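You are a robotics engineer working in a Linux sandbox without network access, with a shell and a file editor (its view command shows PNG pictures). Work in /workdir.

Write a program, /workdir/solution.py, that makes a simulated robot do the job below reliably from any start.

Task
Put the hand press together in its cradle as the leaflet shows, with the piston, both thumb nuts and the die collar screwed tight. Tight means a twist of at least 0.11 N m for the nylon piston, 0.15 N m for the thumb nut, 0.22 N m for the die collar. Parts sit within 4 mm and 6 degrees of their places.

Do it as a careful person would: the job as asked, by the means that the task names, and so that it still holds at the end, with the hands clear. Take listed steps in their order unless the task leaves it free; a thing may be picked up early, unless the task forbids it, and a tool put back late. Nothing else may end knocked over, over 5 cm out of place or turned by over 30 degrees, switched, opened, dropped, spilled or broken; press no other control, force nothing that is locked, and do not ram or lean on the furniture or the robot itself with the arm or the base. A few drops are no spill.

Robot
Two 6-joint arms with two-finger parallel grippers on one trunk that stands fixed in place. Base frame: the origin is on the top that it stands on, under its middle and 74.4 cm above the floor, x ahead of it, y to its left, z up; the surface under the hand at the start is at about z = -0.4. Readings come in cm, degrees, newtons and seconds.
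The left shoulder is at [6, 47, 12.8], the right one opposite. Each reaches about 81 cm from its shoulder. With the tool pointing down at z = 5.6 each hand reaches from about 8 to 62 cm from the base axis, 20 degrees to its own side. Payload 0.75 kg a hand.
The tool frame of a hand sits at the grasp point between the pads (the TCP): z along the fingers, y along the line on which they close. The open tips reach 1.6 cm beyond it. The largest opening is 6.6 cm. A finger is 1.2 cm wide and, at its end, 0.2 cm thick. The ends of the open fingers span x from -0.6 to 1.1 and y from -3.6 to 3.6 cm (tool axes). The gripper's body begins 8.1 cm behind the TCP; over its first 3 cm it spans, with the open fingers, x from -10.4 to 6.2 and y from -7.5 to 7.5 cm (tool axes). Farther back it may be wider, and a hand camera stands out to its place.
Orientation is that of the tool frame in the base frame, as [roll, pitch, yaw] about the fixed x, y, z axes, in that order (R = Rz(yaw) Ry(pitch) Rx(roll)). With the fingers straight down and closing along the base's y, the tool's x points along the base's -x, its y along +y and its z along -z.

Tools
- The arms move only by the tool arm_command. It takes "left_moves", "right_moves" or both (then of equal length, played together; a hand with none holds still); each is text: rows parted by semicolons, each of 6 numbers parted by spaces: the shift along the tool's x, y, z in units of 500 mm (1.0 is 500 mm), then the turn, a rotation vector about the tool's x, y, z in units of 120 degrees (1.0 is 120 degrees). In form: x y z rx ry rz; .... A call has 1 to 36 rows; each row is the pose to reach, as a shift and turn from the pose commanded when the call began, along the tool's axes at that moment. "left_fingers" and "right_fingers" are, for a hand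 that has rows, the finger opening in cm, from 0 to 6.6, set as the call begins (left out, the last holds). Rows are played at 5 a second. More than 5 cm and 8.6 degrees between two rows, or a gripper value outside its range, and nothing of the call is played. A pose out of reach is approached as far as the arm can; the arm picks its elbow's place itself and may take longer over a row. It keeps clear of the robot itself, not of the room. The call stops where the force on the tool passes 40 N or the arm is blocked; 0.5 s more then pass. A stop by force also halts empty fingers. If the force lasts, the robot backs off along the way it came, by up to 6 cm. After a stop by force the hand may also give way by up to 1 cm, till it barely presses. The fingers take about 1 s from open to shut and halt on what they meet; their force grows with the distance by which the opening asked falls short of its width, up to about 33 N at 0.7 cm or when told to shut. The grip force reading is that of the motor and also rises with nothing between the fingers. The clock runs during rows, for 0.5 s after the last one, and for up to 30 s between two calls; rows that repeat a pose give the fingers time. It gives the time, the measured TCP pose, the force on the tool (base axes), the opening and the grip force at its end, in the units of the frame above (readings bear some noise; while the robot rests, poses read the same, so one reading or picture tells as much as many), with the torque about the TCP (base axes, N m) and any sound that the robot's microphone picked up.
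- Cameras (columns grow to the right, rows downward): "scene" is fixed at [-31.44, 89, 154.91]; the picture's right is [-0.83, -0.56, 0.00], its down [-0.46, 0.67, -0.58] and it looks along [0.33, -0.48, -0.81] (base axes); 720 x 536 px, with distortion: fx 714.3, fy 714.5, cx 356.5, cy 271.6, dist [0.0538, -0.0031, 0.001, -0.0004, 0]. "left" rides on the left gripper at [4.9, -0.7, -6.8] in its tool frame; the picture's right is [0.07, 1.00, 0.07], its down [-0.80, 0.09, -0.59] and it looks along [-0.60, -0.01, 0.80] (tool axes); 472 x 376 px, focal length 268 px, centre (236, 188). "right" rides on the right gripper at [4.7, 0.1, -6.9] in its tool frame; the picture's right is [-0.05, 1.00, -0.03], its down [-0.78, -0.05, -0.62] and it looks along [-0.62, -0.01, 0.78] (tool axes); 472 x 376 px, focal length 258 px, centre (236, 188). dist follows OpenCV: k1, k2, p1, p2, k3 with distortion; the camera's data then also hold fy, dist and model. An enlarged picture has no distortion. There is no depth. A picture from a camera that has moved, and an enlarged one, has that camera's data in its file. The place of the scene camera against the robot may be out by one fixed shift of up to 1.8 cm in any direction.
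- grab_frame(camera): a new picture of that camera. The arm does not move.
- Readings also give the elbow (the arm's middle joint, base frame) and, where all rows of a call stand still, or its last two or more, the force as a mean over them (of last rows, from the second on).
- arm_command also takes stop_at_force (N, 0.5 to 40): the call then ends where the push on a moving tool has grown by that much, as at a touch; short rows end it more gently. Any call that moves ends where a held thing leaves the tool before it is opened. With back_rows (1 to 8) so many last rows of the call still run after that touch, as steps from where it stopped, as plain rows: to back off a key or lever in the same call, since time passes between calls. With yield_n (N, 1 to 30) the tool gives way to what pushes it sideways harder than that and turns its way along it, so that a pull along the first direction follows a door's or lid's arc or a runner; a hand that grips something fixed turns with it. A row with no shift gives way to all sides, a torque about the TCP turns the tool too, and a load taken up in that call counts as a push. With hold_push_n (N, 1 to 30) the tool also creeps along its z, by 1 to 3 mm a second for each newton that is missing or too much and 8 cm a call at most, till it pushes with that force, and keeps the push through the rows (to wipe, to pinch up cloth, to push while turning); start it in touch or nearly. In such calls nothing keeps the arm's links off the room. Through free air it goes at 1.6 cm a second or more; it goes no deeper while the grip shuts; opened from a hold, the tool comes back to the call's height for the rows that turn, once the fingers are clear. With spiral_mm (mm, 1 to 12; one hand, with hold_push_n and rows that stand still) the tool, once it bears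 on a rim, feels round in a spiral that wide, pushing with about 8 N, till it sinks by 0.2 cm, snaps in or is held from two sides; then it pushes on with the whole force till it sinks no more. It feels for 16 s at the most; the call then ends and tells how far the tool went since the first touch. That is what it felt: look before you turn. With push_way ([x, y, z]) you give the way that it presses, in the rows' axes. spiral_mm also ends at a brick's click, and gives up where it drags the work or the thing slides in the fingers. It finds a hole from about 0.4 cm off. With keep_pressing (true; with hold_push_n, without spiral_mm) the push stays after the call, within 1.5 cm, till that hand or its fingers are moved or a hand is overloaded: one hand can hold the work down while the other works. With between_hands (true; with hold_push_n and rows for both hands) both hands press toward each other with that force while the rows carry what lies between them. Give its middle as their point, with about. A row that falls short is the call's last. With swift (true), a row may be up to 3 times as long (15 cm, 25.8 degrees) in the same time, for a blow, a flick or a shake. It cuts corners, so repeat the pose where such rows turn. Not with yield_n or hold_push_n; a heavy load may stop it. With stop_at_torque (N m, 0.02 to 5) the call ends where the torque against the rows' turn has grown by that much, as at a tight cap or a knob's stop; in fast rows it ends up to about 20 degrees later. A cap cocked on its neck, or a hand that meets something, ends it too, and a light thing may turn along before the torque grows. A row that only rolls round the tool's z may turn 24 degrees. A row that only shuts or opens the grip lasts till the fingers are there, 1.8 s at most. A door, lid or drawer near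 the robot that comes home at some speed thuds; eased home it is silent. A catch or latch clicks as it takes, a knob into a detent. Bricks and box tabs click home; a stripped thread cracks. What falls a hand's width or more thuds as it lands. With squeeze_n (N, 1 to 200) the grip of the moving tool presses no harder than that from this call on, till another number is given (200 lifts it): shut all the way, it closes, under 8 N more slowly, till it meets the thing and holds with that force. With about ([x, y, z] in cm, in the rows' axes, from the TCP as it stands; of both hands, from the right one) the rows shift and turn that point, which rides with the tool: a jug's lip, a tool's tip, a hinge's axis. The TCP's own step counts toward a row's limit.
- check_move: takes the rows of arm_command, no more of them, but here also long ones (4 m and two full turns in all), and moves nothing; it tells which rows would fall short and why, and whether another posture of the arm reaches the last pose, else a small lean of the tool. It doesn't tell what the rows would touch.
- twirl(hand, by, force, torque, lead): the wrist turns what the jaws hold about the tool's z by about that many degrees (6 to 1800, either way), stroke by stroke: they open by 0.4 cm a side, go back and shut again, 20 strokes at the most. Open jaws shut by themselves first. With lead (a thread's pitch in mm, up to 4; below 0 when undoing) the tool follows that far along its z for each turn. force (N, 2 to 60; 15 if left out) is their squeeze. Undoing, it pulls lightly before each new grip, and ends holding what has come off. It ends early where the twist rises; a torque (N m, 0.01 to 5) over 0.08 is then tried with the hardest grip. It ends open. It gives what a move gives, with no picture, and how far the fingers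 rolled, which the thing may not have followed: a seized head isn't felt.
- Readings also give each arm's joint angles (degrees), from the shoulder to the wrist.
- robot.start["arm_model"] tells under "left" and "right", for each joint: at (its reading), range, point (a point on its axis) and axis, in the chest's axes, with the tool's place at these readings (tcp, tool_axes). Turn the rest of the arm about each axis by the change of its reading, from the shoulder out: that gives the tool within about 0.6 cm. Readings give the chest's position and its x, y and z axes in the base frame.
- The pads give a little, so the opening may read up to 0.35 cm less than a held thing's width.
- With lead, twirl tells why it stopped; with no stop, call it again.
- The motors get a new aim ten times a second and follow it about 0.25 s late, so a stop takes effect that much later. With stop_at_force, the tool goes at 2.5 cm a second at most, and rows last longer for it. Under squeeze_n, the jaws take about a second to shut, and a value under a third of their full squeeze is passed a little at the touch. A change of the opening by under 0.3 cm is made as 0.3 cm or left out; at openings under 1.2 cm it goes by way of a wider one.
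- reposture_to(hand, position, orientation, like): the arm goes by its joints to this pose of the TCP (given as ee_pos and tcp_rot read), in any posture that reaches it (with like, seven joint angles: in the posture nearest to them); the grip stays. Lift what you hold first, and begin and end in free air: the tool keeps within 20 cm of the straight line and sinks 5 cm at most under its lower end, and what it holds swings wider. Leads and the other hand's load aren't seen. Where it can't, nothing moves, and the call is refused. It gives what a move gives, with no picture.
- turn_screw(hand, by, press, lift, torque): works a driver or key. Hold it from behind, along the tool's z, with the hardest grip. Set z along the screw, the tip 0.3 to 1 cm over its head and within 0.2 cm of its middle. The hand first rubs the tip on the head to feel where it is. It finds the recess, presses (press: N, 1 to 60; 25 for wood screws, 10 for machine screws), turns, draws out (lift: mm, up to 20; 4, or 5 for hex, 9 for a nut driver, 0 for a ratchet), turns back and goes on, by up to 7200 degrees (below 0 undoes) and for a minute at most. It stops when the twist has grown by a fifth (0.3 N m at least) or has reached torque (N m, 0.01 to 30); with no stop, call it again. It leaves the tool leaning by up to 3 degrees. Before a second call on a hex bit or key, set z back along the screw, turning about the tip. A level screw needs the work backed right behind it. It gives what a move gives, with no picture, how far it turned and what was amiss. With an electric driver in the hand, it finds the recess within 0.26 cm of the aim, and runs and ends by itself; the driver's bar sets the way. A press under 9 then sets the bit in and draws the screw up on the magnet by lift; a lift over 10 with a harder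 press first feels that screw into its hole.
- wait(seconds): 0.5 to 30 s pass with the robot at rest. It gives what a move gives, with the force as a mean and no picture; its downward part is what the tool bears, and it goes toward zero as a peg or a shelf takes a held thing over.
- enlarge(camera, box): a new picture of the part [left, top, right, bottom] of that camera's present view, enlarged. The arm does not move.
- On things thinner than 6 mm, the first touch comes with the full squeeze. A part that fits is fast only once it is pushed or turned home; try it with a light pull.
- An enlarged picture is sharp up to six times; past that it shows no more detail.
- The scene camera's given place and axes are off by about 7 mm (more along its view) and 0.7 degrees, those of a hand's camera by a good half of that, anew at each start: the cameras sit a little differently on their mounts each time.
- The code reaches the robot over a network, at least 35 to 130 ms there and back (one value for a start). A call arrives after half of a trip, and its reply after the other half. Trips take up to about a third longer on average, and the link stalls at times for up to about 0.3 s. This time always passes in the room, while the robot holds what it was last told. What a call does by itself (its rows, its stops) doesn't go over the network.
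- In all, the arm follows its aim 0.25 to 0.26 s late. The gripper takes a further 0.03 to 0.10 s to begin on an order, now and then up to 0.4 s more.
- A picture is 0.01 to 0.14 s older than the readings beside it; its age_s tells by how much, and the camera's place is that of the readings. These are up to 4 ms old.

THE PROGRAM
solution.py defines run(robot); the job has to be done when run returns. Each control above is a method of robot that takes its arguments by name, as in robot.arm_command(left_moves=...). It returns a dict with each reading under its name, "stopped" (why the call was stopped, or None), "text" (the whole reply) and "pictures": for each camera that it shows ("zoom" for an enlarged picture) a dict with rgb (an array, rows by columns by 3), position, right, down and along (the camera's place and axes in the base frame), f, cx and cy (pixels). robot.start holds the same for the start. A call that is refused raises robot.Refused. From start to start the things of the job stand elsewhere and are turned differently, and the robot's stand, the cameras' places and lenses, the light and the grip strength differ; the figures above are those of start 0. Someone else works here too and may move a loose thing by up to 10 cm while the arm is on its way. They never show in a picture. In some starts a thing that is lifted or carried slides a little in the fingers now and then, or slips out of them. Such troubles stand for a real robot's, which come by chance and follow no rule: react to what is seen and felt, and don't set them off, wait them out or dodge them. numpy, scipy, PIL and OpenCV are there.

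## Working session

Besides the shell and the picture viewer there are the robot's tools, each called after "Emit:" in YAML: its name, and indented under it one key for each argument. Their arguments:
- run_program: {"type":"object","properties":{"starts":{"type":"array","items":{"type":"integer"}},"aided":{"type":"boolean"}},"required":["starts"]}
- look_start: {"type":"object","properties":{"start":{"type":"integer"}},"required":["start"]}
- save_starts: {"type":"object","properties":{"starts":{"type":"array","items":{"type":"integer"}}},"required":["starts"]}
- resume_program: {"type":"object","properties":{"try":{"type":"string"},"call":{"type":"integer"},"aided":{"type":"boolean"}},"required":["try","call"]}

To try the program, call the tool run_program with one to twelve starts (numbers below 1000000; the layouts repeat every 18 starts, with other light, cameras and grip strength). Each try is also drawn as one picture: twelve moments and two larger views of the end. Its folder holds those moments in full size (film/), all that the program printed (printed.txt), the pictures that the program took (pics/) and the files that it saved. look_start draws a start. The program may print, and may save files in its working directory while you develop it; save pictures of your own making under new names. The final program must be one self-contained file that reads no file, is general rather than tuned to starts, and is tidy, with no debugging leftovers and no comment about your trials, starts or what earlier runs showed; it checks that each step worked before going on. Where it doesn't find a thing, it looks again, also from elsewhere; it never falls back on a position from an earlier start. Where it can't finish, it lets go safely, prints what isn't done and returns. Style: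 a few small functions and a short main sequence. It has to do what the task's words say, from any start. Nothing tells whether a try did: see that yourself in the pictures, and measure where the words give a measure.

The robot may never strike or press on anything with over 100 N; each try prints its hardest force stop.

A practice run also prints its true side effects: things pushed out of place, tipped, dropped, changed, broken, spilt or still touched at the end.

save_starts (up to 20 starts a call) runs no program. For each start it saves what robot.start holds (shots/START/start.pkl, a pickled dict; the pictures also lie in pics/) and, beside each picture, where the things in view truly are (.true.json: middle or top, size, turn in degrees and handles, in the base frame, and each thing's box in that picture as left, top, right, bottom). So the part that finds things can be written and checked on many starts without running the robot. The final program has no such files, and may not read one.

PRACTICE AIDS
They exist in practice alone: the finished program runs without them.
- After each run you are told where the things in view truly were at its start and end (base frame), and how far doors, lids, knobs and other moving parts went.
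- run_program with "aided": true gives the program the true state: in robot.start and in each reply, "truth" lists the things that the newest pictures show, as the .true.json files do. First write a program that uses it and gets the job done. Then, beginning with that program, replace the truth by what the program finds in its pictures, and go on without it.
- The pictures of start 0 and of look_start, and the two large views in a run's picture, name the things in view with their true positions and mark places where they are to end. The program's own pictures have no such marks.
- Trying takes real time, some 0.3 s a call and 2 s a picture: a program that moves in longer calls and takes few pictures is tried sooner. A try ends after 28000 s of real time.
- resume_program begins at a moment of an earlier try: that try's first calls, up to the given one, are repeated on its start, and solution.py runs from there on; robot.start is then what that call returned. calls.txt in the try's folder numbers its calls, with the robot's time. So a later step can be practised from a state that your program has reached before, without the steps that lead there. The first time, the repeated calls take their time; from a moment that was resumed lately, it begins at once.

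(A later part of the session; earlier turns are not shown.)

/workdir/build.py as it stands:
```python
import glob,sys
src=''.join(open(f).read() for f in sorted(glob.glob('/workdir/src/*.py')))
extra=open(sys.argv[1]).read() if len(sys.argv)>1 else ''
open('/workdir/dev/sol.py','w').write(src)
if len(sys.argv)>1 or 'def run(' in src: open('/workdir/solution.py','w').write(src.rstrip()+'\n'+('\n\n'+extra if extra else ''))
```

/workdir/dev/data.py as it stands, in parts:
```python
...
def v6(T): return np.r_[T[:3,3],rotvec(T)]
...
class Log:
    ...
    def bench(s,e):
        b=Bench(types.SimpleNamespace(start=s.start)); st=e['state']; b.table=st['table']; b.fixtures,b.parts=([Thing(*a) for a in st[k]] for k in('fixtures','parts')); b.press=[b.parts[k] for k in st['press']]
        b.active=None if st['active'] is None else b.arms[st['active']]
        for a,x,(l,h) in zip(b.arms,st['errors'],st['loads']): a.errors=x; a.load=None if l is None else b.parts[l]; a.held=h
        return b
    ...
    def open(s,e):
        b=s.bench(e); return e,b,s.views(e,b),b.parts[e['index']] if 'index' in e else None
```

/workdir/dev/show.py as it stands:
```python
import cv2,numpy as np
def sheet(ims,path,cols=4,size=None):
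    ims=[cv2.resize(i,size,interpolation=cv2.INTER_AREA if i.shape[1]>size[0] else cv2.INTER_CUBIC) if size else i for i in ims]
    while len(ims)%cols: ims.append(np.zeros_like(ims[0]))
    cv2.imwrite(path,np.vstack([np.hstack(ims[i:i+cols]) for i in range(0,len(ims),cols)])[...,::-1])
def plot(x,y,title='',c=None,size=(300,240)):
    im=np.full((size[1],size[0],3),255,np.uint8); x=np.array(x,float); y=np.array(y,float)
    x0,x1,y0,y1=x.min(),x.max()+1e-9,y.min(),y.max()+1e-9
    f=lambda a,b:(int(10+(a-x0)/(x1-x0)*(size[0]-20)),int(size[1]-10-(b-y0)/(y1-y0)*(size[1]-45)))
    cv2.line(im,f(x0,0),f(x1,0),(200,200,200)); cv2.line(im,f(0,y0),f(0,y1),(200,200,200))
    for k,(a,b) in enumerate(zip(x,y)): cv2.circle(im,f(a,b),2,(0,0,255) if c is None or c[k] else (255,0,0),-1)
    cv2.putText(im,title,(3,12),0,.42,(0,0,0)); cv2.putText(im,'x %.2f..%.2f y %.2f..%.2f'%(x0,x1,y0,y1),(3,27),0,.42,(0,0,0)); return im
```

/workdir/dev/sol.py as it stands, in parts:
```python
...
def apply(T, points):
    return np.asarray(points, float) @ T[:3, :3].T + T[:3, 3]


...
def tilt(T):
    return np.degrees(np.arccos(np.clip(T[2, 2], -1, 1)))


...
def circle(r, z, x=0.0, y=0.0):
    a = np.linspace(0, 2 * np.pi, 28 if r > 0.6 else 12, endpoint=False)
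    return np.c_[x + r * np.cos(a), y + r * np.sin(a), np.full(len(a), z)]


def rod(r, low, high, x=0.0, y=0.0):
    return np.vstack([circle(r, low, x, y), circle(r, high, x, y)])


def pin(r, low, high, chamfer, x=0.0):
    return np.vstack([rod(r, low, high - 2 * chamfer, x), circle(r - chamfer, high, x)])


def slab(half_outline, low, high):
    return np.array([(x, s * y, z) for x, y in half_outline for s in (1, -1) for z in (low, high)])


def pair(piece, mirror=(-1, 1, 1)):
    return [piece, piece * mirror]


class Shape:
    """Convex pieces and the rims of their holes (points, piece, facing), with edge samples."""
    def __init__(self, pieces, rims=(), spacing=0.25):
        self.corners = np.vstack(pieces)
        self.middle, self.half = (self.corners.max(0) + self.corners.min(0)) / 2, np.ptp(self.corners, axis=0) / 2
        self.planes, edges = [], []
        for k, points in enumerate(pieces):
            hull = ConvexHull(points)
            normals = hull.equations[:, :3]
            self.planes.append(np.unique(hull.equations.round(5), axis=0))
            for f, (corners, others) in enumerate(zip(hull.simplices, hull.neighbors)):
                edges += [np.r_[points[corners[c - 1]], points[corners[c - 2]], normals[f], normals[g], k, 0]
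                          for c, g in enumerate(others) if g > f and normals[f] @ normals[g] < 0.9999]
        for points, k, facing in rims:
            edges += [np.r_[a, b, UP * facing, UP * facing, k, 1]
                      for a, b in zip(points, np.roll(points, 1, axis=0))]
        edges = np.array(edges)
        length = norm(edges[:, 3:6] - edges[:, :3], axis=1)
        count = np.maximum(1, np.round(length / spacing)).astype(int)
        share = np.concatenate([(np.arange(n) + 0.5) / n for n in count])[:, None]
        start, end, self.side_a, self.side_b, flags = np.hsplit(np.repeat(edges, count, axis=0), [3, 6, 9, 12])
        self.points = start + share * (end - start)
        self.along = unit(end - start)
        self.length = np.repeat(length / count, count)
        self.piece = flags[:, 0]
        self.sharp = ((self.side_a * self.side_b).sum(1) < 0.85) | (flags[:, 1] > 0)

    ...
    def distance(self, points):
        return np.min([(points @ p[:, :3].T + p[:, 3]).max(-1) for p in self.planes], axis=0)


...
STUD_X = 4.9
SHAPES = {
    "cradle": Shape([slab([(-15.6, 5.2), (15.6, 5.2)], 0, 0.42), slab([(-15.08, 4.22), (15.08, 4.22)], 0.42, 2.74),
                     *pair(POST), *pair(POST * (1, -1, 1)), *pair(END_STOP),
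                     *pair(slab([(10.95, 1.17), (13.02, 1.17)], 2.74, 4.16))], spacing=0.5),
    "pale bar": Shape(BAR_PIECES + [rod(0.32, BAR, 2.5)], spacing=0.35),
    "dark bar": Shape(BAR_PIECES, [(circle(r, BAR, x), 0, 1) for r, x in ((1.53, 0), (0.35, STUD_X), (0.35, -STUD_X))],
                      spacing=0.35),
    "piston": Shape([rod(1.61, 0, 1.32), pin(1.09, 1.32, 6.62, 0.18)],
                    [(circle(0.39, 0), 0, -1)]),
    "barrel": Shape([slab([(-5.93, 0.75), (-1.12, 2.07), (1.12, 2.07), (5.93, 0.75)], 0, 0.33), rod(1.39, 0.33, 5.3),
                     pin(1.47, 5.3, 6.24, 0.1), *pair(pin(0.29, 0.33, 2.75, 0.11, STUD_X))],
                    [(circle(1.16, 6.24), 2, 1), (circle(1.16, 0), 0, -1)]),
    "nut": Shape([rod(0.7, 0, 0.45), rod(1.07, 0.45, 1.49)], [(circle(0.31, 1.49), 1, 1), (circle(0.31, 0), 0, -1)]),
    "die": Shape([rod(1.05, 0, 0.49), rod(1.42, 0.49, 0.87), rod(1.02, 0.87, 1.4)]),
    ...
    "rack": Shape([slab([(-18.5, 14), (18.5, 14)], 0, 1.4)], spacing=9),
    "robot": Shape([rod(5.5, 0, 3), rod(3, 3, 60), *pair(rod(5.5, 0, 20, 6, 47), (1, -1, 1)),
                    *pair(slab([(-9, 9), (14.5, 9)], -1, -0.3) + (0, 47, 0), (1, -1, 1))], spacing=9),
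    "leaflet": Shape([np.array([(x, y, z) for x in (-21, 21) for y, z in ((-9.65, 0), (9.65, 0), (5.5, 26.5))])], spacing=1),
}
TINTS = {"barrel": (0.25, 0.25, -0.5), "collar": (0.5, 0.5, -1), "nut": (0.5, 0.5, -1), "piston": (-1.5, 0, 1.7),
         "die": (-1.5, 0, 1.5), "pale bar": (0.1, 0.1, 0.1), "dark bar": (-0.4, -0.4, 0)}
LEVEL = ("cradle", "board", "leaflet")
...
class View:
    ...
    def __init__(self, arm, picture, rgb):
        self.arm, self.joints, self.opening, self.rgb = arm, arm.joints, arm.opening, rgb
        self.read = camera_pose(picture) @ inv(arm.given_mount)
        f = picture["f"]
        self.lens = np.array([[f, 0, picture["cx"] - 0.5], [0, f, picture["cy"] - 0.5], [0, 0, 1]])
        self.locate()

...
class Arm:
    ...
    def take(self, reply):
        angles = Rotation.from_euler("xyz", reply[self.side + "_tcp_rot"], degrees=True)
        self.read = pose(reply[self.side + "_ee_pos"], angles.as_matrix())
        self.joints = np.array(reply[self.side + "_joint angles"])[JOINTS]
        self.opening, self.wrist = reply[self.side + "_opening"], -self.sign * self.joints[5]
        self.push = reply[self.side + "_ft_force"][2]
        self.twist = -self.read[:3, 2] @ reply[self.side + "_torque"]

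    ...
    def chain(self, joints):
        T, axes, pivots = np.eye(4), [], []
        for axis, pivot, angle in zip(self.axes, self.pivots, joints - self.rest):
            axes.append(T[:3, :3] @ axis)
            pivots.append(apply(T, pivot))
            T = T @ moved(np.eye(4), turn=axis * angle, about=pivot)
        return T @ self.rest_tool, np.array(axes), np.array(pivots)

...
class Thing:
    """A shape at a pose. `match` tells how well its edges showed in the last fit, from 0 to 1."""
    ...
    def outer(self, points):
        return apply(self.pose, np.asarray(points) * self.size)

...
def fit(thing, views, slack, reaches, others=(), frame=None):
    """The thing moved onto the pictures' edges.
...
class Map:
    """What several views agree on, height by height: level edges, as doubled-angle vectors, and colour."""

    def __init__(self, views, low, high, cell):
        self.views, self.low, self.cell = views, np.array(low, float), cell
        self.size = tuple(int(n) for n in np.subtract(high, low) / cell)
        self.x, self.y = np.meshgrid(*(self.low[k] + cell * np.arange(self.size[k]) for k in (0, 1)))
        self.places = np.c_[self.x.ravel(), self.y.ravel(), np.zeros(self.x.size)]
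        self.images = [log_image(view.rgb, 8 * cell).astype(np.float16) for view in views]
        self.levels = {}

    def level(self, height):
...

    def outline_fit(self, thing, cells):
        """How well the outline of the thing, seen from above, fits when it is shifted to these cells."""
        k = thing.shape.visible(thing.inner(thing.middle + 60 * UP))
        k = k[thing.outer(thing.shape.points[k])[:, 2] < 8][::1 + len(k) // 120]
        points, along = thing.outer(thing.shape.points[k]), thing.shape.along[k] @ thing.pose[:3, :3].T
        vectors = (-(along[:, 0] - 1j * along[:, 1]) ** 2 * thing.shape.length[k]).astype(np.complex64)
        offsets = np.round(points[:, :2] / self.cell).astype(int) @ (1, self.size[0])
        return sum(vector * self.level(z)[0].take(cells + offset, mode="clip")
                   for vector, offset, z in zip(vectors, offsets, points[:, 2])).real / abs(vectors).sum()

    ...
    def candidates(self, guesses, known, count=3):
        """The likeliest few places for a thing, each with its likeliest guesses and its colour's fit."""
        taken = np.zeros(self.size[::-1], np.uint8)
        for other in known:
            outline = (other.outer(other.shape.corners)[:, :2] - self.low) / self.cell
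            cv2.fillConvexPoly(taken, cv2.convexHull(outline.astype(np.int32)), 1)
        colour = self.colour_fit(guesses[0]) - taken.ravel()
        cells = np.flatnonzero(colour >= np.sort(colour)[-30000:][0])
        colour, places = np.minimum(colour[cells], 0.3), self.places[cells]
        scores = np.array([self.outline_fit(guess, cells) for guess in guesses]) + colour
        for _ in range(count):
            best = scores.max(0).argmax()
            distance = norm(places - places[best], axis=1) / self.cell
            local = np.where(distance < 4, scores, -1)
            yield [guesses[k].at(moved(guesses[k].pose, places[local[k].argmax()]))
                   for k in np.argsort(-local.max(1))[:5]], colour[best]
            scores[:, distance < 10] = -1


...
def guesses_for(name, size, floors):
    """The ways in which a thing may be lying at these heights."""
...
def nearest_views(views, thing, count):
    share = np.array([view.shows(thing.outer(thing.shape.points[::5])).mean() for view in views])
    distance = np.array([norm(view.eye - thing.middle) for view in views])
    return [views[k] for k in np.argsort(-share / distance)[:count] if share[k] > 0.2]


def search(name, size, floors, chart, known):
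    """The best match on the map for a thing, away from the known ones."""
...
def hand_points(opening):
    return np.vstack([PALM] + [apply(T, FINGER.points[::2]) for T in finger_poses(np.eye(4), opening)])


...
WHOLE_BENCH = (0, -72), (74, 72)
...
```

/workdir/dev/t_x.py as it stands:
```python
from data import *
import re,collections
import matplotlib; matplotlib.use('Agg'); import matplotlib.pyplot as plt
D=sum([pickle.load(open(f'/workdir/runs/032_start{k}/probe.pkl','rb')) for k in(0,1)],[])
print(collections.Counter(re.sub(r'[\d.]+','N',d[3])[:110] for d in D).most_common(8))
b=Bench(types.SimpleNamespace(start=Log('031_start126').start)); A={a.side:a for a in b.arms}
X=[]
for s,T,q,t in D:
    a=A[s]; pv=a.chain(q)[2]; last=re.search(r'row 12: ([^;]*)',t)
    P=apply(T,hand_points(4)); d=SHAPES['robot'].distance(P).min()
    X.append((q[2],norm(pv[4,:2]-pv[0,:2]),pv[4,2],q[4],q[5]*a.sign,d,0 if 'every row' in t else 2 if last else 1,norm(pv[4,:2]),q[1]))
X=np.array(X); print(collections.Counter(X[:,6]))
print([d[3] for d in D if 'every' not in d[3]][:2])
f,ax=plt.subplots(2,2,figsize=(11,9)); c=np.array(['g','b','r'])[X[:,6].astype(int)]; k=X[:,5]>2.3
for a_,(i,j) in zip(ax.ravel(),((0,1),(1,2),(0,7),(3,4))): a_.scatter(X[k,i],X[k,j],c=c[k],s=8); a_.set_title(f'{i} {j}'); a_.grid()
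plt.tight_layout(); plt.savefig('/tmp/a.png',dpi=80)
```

```bash
cd /workdir/dev; python3 - <<'E'
s=open('t_x.py').read().replace("import matplotlib; matplotlib.use('Agg'); import matplotlib.pyplot as plt\n","")
s=s[:s.index("f,ax=")]+'''
k=X[:,5]>2.3
for lo in range(100,175,5):
    m=k&(X[:,0]>=lo)&(X[:,0]<lo+5); print(lo,m.sum(),(X[m,6]==1).sum(),(X[m,6]==2).sum())
print(X[k&(X[:,6]==2)&(X[:,0]<150)][:30].round(0))
'''
open('t_x.py','w').write(s)
E
python3 t_x.py
```

```text
[('every row is in reach', 1156), ("right hand would fall short: row N (row N: the arm would meet the robot's body; short by N cm and N degrees; n", 37), ("left hand would fall short: row N (row N: the arm would meet the robot's body; short by N cm and N degrees; no", 36), ("right hand would fall short: row N, N (row N: the arm would meet the robot's body; short by N cm and N degrees", 31), ("left hand would fall short: row N, N (row N: the arm would meet the robot's body; short by N cm and N degrees;", 23), ('left hand would fall short: row N (row N: joint N at its end (N is at the shoulder); short by N cm and N degre', 22), ("left hand would fall short: row N, N, N (row N: the arm would meet the robot's body; short by N cm and N degre", 17), ("right hand would fall short: row N, N, N (row N: the arm would meet the robot's body; short by N cm and N degr", 16)]
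Counter({np.float64(0.0): 1156, np.float64(1.0): 137, np.float64(2.0): 107})
["right hand would fall short: row 12 (row 12: the arm would meet the robot's body; short by 5.3 cm and 12.0 degrees; no clear posture reaches the last pose from here; it does with the tool turned by [0.0, 25.0, -17.0] degrees about the base axes)", 'right hand would fall short: row 12 (row 12: joint 6 at its end (1 is at the shoulder); short by 0.7 cm and 55.0 degrees; another posture of the arm reaches the last pose)']
100 66 3 1
105 63 2 1
110 68 3 3
115 88 2 4
120 100 1 2
125 110 4 4
130 109 3 2
135 89 3 7
140 125 5 10
145 105 8 9
150 68 4 11
155 29 6 8
160 14 1 4
165 4 0 1
170 0 0 0
[[  91.   43.   29.   70.  129.   16.    2.   32.   19.]
 [ 139.   27.   15.   82.   14.    3.    2.   21.   11.]
 [ 116.   36.   21.   45.   94.    5.    2.   16.   14.]
 [ 140.   23.   25.   83.   24.    6.    2.   27.  -12.]
 [ 146.   17.   28.   63.   84.    5.    2.   30.  -29.]
 [ 106.   40.   22.   55.  161.   17.    2.   54.   19.]
 [ 135.   26.   25.   85.  162.    5.    2.   46.   -7.]
 [ 131.   30.   17.  102.    2.    5.    2.   67.   12.]
 [ 119.   33.   27.   58.  134.   14.    2.   31.    3.]
 [ 150.   21.   18.   56. -145.    3.    2.   32.   -2.]
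 [ 120.   34.   23.   36.   97.   15.    2.   28.    9.]
 [ 142.   23.   23.   88.  156.    4.    2.   70.   -9.]
 [ 141.   26.   14.   77. -165.    4.    2.   40.   13.]
 [ 140.   25.   19.   80.  -18.    4.    2.   35.    2.]
 [  95.   43.   27.   65. -152.   17.    2.   46.   19.]
 [ 130.   31.   12.   93.    1.    3.    2.   70.   23.]
 [ 142.   21.   26.   56. -144.    5.    2.   38.  -18.]
 [  92.   44.   27.   67. -125.    8.    2.   23.   21.]
 [ 115.   36.   23.   45.  -79.   12.    2.   23.   12.]
 [ 145.   20.   26.   83.  -35.    2.    2.   46.  -20.]
 [ 140.   26.   18.   98.   15.    4.    2.   25.    4.]
 [ 143.   23.   22.   78.  -19.    5.    2.   59.   -9.]
 [ 137.   27.   20.   57.  148.    7.    2.   33.    2.]
 [ 123.   32.   23.   51.  113.   10.    2.   22.    6.]
 [ 138.   25.   22.   87.   22.    7.    2.   34.   -4.]
 [ 136.   27.   18.   82.   -8.    3.    2.   69.    6.]
 [ 143.   21.   26.   55.   82.    8.    2.   27.  -18.]
 [ 150.   19.   23.   63. -146.    3.    2.   30.  -17.]
 [ 114.   36.   26.   58. -151.   15.    2.   43.    8.]
 [ 139.   25.   22.   86. -161.    5.    2.   64.   -4.]]
```

```bash
cd /workdir/dev; python3 - <<'E'
s=open('t_x.py').read()
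s=s[:s.index("X=[]")].replace("print(collections","#")+'''
X=[]
for s,T,q,t in D:
    a=A[s]; pv=a.chain(q)[2]; bad='no clear posture' in t or ('row 12' in t or ', 12' in t) and 'body' in t
    P=apply(T,hand_points(4)); d=SHAPES['robot'].distance(P).min()
    W=np.vstack([P,np.linspace(pv[4],pv[3],4)]); seg=lambda P,c,z:np.hypot(norm(P[:,:2]-c,axis=1),np.maximum(P[:,2]-z,0)).min()
    X.append((q[2],norm(pv[4,:2]-pv[0,:2]),d,seg(P,pv[0,:2],13),seg(P,0,99),seg(W[-4:],0,99),q[4],q[5]*a.sign,T[0,3],abs(T[1,3]),T[2,3],180-tilt(T),bad))
X=np.array(X); k=(X[:,2]>1)
for j,bins in((0,range(120,170,5)),(3,range(6,24,2)),(4,range(4,16,2))):
    print(j,[(lo,int((m:=k&(X[:,j]>=lo)&(X[:,j]<lo+bins.step)).sum()),int(X[m,-1].sum())) for lo in bins])
print(X[k&(X[:,-1]>0)&(X[:,3]>12)][:40].round(0))
'''
open('t_x.py','w').write(s)
E
python3 t_x.py
```

```text
0 [(120, 100, 0), (125, 110, 1), (130, 109, 1), (135, 89, 7), (140, 127, 10), (145, 110, 13), (150, 86, 29), (155, 40, 18), (160, 19, 7), (165, 10, 4)]
3 [(6, 45, 33), (8, 86, 37), (10, 90, 18), (12, 88, 2), (14, 118, 0), (16, 72, 0), (18, 87, 0), (20, 94, 0), (22, 94, 0)]
4 [(4, 14, 0), (6, 19, 0), (8, 16, 0), (10, 32, 0), (12, 22, 0), (14, 42, 0)]
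[[141.  26.   2.  12.  55.  66.  73. -15.  19.  54.   2.  45.   1.]
 [138.  25.   7.  12.  28.  34.  87.  22.  20.  41.   8.  45.   1.]]
```

```bash
cd /workdir/dev; cat > dims2.py <<'E'
from data import *
import sol
MAKE={'piston':(dict(R=1.61,h=1.32,r=1.09,H=6.62,c=.18,ch=.36,hole=.39),lambda R,h,r,H,c,ch,hole:Shape([rod(R,0,h),np.vstack([rod(r,h,H-ch),circle(r-c,H)])],[(circle(hole,0),0,-1)])),
'barrel':(dict(a=5.93,b=.75,c=1.12,d=2.07,t=.33,r=1.39,h=5.3,R=1.47,H=6.24,sr=.29,sh=2.75,ri=1.16,sx=4.9),lambda a,b,c,d,t,r,h,R,H,sr,sh,ri,sx:Shape([slab([(-a,b),(-c,d),(c,d),(a,b)],0,t),rod(r,t,h),pin(R,h,H,.1),*pair(pin(sr,t,sh,.11,sx))],[(circle(ri,H),2,1),(circle(ri,0),0,-1)])),
'nut':(dict(r=.7,h=.45,R=1.07,H=1.49,hole=.31),lambda r,h,R,H,hole:Shape([rod(r,0,h),rod(R,h,H)],[(circle(hole,H),1,1),(circle(hole,0),0,-1)])),
'collar':(dict(R=1.92,H=1.58,hole=1.1),lambda R,H,hole:Shape([rod(R,0,H)],[(circle(hole,H),0,1)])),
'die':(dict(a=1.05,h=.49,R=1.42,g=.87,r=1.02,H=1.4),lambda a,h,R,g,r,H:Shape([rod(a,0,h),rod(R,h,g),rod(r,g,H)]))}
name=sys.argv[1]; P,make=MAKE[name]; sets=[]
for run in sys.argv[2:]:
    L=Log(run); seen=[]
    for e in L.ev:
        if e['kind']=='measured' and e['state']['parts'][e['index']][0]==name and e['result'][1]>.35 and not any(norm(e['result'][0][:3,3]-p)<.3 for p in seen):
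            seen.append(e['result'][0][:3,3]); e,b,v,th=L.open(e); sets.append((v,e['result'][0],th.size,[o for o in b.parts if o is not th and norm(o.middle-th.middle)<o.radius+th.radius]))
print(len(sets))
def score(P,keep=False):
    SHAPES[name]=make(**P); out=[]
    for k,(v,T,s,o) in enumerate(sets):
        r=fit(Thing(name,T,s),v,[.5,.5,.3,6,6,4,.001],[.15,.12],o); out.append(r.match)
        if keep: sets[k]=(v,r.pose,s,o)
    return np.array(out)
print(score(P,True))
for st in(.05,.025):
    for k in P:
        f=[score({**P,k:P[k]+d*st}).mean() for d in(-1,0,1)]; cur=f[0]+f[2]-2*f[1]
        P[k]=round(float(P[k]+st*(np.clip((f[0]-f[2])/(2*cur),-1.5,1.5) if cur<-1e-3 else (np.argmax(f)-1))),3)
    print(P,score(P,True),flush=True)
E
export OMP_NUM_THREADS=1; (timeout 500 python3 dims2.py piston 031_start126 031_start130 031_start136 > /tmp/a.txt & timeout 500 python3 dims2.py barrel 031_start126 031_start130 >/tmp/b.txt; wait); cat /tmp/a.txt /tmp/b.txt
```

```text
9
[0.74 0.62 0.59 0.61 0.7  0.58 0.49 0.66 0.47]
{'R': 1.615, 'h': 1.245, 'r': 1.088, 'H': 6.58, 'c': 0.172, 'ch': 0.285, 'hole': 0.396} [0.68 0.64 0.6  0.63 0.75 0.58 0.52 0.69 0.53]
{'R': 1.627, 'h': 1.246, 'r': 1.083, 'H': 6.575, 'c': 0.167, 'ch': 0.299, 'hole': 0.375} [0.68 0.67 0.62 0.66 0.74 0.61 0.51 0.72 0.55]
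3
[0.68 0.73 0.73]
{'a': 5.932, 'b': 0.736, 'c': 1.108, 'd': 2.062, 't': 0.27, 'r': 1.44, 'h': 5.292, 'R': 1.46, 'H': 6.216, 'sr': 0.281, 'sh': 2.733, 'ri': 1.153, 'sx': 4.904} [0.74 0.74 0.74]
{'a': 5.944, 'b': 0.747, 'c': 1.118, 'd': 2.06, 't': 0.263, 'r': 1.468, 'h': 5.292, 'R': 1.466, 'H': 6.2, 'sr': 0.286, 'sh': 2.708, 'ri': 1.155, 'sx': 4.911} [0.73 0.76 0.76]
```

```bash
cd /workdir; cat > ed.py <<'E'
import glob
def sub(old,new,count=1):
    hits=[f for f in glob.glob('/workdir/src/*.py')+['/workdir/dev/trace.py','/workdir/dev/fake.py'] if old in open(f).read()]
    assert len(hits)==1,(hits,old)
    s=open(hits[0]).read(); assert s.count(old)==count,(s.count(old),old)
    open(hits[0],'w').write(s.replace(old,new))
def redef(name,new,indent=''):
    """replace a whole def/class"""
    import re
    pat=re.compile(r'^%s(def|class) %s\b.*?(?=\n+^%s\S|\n+^\S|\n*\Z)'%(indent,name,indent),re.S|re.M)
    hits=[f for f in glob.glob('/workdir/src/*.py') if pat.search(open(f).read())]; assert len(hits)==1,(name,hits)
    s=open(hits[0]).read(); assert len(pat.findall(s))==1,name
    open(hits[0],'w').write(pat.sub(lambda m:new.strip('\n'),s))
E
python3 - <<'E'
from ed import *
sub('''        self.corners = np.vstack(pieces)
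''','''        self.pieces, self.corners = pieces, np.vstack(pieces)
''')
sub('''    "piston": Shape([rod(1.61, 0, 1.32), pin(1.09, 1.32, 6.62, 0.18)],
                    [(circle(0.39, 0), 0, -1)]),
    "barrel": Shape([slab([(-5.93, 0.75), (-1.12, 2.07), (1.12, 2.07), (5.93, 0.75)], 0, 0.33), rod(1.39, 0.33, 5.3),
                     pin(1.47, 5.3, 6.24, 0.1), *pair(pin(0.29, 0.33, 2.75, 0.11, STUD_X))],
                    [(circle(1.16, 6.24), 2, 1), (circle(1.16, 0), 0, -1)]),
''','''    "piston": Shape([rod(1.62, 0, 1.28), pin(1.08, 1.28, 6.6, 0.16)], [(circle(0.38, 0), 0, -1)]),
    "barrel": Shape([slab([(-5.93, 0.75), (-1.12, 2.07), (1.12, 2.07), (5.93, 0.75)], 0, 0.3),
                     pin(1.46, 0.3, 6.22, 0.1), *pair(pin(0.29, 0.3, 2.72, 0.11, STUD_X))],
                    [(circle(1.16, 6.22), 1, 1), (circle(1.16, 0), 0, -1)]),
''')
sub("*pair(rod(5.5, 0, 20, 6, 47), (1, -1, 1))","*pair(rod(10.5, 0, 20, 6, 47), (1, -1, 1))")
sub('''        for other in known:
            outline = (other.outer(other.shape.corners)[:, :2] - self.low) / self.cell
            cv2.fillConvexPoly(taken, cv2.convexHull(outline.astype(np.int32)), 1)
''','''        for outline in (other.outer(piece)[:, :2] for other in known for piece in other.shape.pieces):
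            cv2.fillConvexPoly(taken, cv2.convexHull(((outline - self.low) / self.cell).astype(np.int32)), 1)
''')
sub('''"dark bar": (-0.4, -0.4, 0)}''','''"dark bar": (-0.4, -0.4, 0), "leaflet": (0.2, 0.2, 0.4)}''')
E
python3 build.py; cd dev; cat > t_x.py <<'E'
from data import *
import sol
for r in('031_start126','031_start130','031_start136'):
    L=Log(r); e=[e for e in L.ev if e['kind']=='state'][0]; b=L.bench(e)
    for sc in [e for e in L.ev if e['kind']=='scan' and len(e['views'])>20][:2]:
        views=L.views(sc,b); ch=Map(views,*WHOLE_BENCH,.45)
        for g,c in ch.candidates(guesses_for('leaflet',1,[b.table]),b.parts[:3]+b.fixtures[:2],5):
            f=fit(g[0],nearest_views(views,g[0],5),[1,1,.2,.3,.3,3,.001],.45*np.array([3,2.5,2,1.3,1,.7])); print(r,v6(g[0].pose),'%.2f'%c,v6(f.pose),'%.2f'%f.match)
E
python3 t_x.py
```

```text
031_start126 [ 43.65  -7.2   -0.3    0.     0.   -90.  ] 0.15 [ 43.43  -7.61   0.3    0.55   0.85 -89.47] 0.42
031_start126 [ 60.75 -22.5   -0.3   -0.    -0.   -96.  ] 0.30 [ 60.77 -21.99   0.03  -0.9    0.42 -96.06] 0.38
031_start126 [ 43.65  -1.35  -0.3    0.     0.   -90.  ] 0.11 [ 43.36  -0.91   0.46  -0.35  -0.22 -89.78] 0.47
031_start126 [ 13.5  -7.2  -0.3   0.    0.  -90. ] 0.30 [ 13.74  -7.08  -0.58   0.    -0.82 -91.57] 0.14
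031_start126 [ 13.95 -13.95  -0.3   -0.    -0.   -98.  ] 0.30 [ 13.95 -14.5   -0.22  -1.05  -0.2  -95.77] 0.12
031_start130 [ 54.45  49.05  -0.09   0.     0.   -78.  ] 0.27 [ 54.79  49.05  -0.09  -0.04   0.06 -78.57] 0.09
031_start130 [ 59.85  -1.35  -0.09   0.     0.   -78.  ] 0.30 [ 59.36  -1.07   0.17  -1.32   0.43 -78.52] 0.45
031_start130 [  9.9    3.6   -0.09   0.     0.   -78.  ] 0.30 [ 10.69   3.25   0.13   0.37  -0.54 -78.97] 0.19
031_start130 [ 58.05  31.05  -0.09   0.     0.   -78.  ] 0.30 [ 58.5   31.26  -0.32   0.28   0.54 -78.78] 0.08
031_start130 [ 17.1  -24.3   -0.09   0.     0.   -74.  ] 0.30 [ 16.73 -24.26   0.33  -0.7    1.28 -75.36] 0.30
031_start130 [ 54.45  46.8   -0.09   0.     0.   -78.  ] 0.25 [ 55.1   45.89  -0.07   0.19   0.5  -76.78] 0.10
031_start130 [  9.9    3.6   -0.09   0.     0.   -78.  ] 0.30 [ 11.09   3.77  -0.27   1.81  -1.22 -77.36] 0.37
031_start130 [ 59.85  -1.35  -0.09   0.     0.   -78.  ] 0.30 [ 59.45  -0.97   0.15  -0.98   0.31 -78.47] 0.42
031_start130 [ 52.2   57.15  -0.09   0.     0.   -80.  ] 0.30 [ 52.69  56.87   0.02  -0.23  -0.29 -79.19] 0.08
031_start130 [ 11.25  -2.25  -0.09   0.     0.   -78.  ] 0.30 [ 11.94  -2.28   0.3    0.85  -1.43 -78.77] 0.20
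031_start136 [ 14.4   14.85  -0.48   0.     0.   -84.  ] 0.30 [ 14.99  12.89  -0.87  -0.05  -0.22 -85.45] 0.21
031_start136 [ 16.2    2.25  -0.48   0.     0.   -82.  ] 0.30 [ 16.8    2.28  -0.73   0.56  -0.81 -81.06] 0.16
031_start136 [ 17.1   -4.05  -0.48   0.     0.   -82.  ] 0.30 [ 17.19  -4.27  -0.41   0.82   0.34 -81.55] 0.11
031_start136 [ 14.85   7.65  -0.48   0.     0.   -86.  ] 0.30 [ 15.12   8.05  -0.52  -0.33  -0.39 -87.05] 0.26
031_start136 [ 12.6   57.6   -0.48   0.     0.   -90.  ] 0.30 [ 12.36  56.97   0.13  -0.12   0.05 -89.23] 0.33
031_start136 [ 14.4   14.85  -0.48   0.     0.   -84.  ] 0.30 [ 15.01  13.59  -0.84   0.99  -0.32 -85.75] 0.22
031_start136 [ 17.1   -4.05  -0.48   0.     0.   -82.  ] 0.30 [ 17.37  -4.11  -0.56   0.59  -0.17 -81.96] 0.10
031_start136 [ 16.2    2.25  -0.48   0.     0.   -82.  ] 0.30 [ 16.67   2.65  -0.64   0.69  -0.47 -82.01] 0.13
031_start136 [ 12.6   57.15  -0.48   0.     0.   -90.  ] 0.30 [ 12.4   56.98   0.21   0.7    0.62 -89.26] 0.35
031_start136 [ 13.5   23.4   -0.48   0.     0.   -84.  ] 0.30 [ 14.12  24.35  -0.61   1.07  -0.57 -83.42] 0.16
```

```bash
cd /workdir; python3 - <<'E'
from ed import *
sub(''', "leaflet": (0.2, 0.2, 0.4)}''','}')
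sub("((-9.65, 0), (9.65, 0), (5.5, 26.5))","((-9.65, 0), (5.5, 0), (5.5, 26.5))")
sub('''    def __init__(self, views, low, high, cell):
''','''    def __init__(self, views, low, high, cell):
''')
sub('''    def outline_fit(self, thing, cells):''','''    def outline_fit(self, thing, cells, free):''')
sub('''        return sum(vector * self.level(z)[0].take(cells + offset, mode="clip")
''','''        return sum(vector * self.level(z)[0].take(cells + offset, mode="clip") * free.take(cells + offset, mode="clip")
''')
sub('''        scores = np.array([self.outline_fit(guess, cells) for guess in guesses]) + colour
''','''        free = cv2.dilate(taken, np.ones((5, 5))) == 0
        scores = np.array([self.outline_fit(guess, cells, free) for guess in guesses]) + colour
''')
E
python3 build.py; cd dev; sed -i "s/print(r,v6/print(r,'%.2f'%ch.outline_fit(g[0].at(moved(g[0].pose,-np.r_[ch.low,0])),np.array([0]),np.ones(5,bool))[0],v6/" t_x.py; python3 t_x.py
```

```text
031_start126 0.90 [ 62.36  -9.67  -0.3   -0.    -0.   -96.  ] 0.00 [ 62.03  -9.37   0.12  -0.14   0.12 -95.51] 0.76
031_start126 0.78 [ 61.46 -14.17  -0.3   -0.    -0.   -96.  ] 0.00 [ 61.42 -14.8    0.18  -0.3    0.21 -95.61] 0.51
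031_start126 0.73 [ 62.82  -5.09  -0.3   -0.    -0.   -94.  ] 0.00 [ 62.81  -5.58  -0.38   0.72   2.04 -93.52] 0.40
031_start126 0.69 [ 61.01 -19.12  -0.3   -0.    -0.   -96.  ] 0.00 [ 61.04 -19.     0.15  -0.55   0.13 -95.87] 0.42
031_start126 0.67 [ 62.81  -0.67  -0.3   -0.    -0.   -96.  ] 0.00 [ 62.76  -1.3    0.18  -0.27  -0.32 -95.86] 0.37
031_start130 0.92 [ 61.88 -11.72  -0.09   0.     0.   -78.  ] 0.00 [ 61.56 -11.47   0.35  -0.42   0.22 -78.18] 0.85
031_start130 0.81 [ 62.78 -16.22  -0.09   0.     0.   -78.  ] 0.00 [ 62.67 -16.02   0.1   -0.66   0.51 -78.08] 0.44
031_start130 0.76 [ 60.98  -7.22  -0.09   0.     0.   -78.  ] 0.00 [ 60.98  -7.38   0.02  -0.07   0.6  -77.67] 0.46
031_start130 0.75 [ 72.69  53.01  -0.09   0.     0.   -80.  ] 0.00 [ 72.43  51.89  -0.31  -0.43  -0.09 -80.36] 0.23
031_start130 0.75 [ 73.59  48.51  -0.09   0.     0.   -80.  ] 0.00 [ 72.75  47.56   0.07  -0.64  -0.63 -79.69] 0.23
031_start130 0.90 [ 61.88 -11.72  -0.09   0.     0.   -78.  ] 0.00 [ 61.51 -11.53   0.25  -1.49   0.73 -78.36] 0.78
031_start130 0.75 [ 62.79 -16.29  -0.09   0.     0.   -80.  ] 0.00 [ 63.13 -16.08  -0.43  -0.83   0.42 -78.57] 0.34
031_start130 0.75 [ 73.59  48.51  -0.09   0.     0.   -80.  ] 0.00 [ 73.26  47.65  -0.29  -0.39  -0.39 -80.71] 0.23
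031_start130 0.75 [ 74.48  42.73  -0.09   0.     0.   -78.  ] 0.00 [ 73.95  42.33   0.06   0.79   0.41 -77.24] 0.21
031_start130 0.74 [ 72.69  53.01  -0.09   0.     0.   -80.  ] 0.00 [ 72.27  52.36  -0.25  -0.34  -0.05 -80.1 ] 0.21
031_start136 0.89 [ 63.25   7.94  -0.48   0.     0.   -82.  ] 0.00 [ 63.1    8.36  -0.17  -0.56   0.68 -81.89] 0.58
031_start136 0.78 [ 64.15   3.44  -0.48   0.     0.   -82.  ] 0.00 [ 63.68   3.55  -0.12  -1.26   1.55 -81.28] 0.44
031_start136 0.74 [ 62.79  12.51  -0.48   0.     0.   -80.  ] 0.00 [ 62.55  11.71  -0.13  -0.88   1.07 -81.33] 0.53
031_start136 0.69 [ 64.6   -1.06  -0.48   0.     0.   -82.  ] 0.00 [ 64.51  -0.64  -0.22  -0.63   0.99 -81.17] 0.45
031_start136 0.69 [ 61.9   16.94  -0.48   0.     0.   -82.  ] 0.00 [ 61.85  17.34  -0.16  -0.18   0.91 -80.81] 0.45
031_start136 0.89 [ 63.25   7.94  -0.48   0.     0.   -82.  ] 0.00 [ 63.     8.52   0.1    0.06   0.44 -81.31] 0.70
031_start136 0.77 [ 64.15   3.44  -0.48   0.     0.   -82.  ] 0.00 [ 64.22   3.38  -0.35  -0.13   0.09 -81.63] 0.42
031_start136 0.74 [ 62.79  12.51  -0.48   0.     0.   -80.  ] 0.00 [ 62.62  12.57  -0.14   0.32   0.86 -80.63] 0.52
031_start136 0.68 [ 64.6   -1.06  -0.48   0.     0.   -82.  ] 0.00 [ 65.14  -1.67  -0.43  -0.07  -0.19 -81.67] 0.42
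031_start136 0.68 [ 61.9   16.94  -0.48   0.     0.   -82.  ] 0.00 [ 62.12  16.87  -0.4    0.34   2.18 -79.53] 0.47
```

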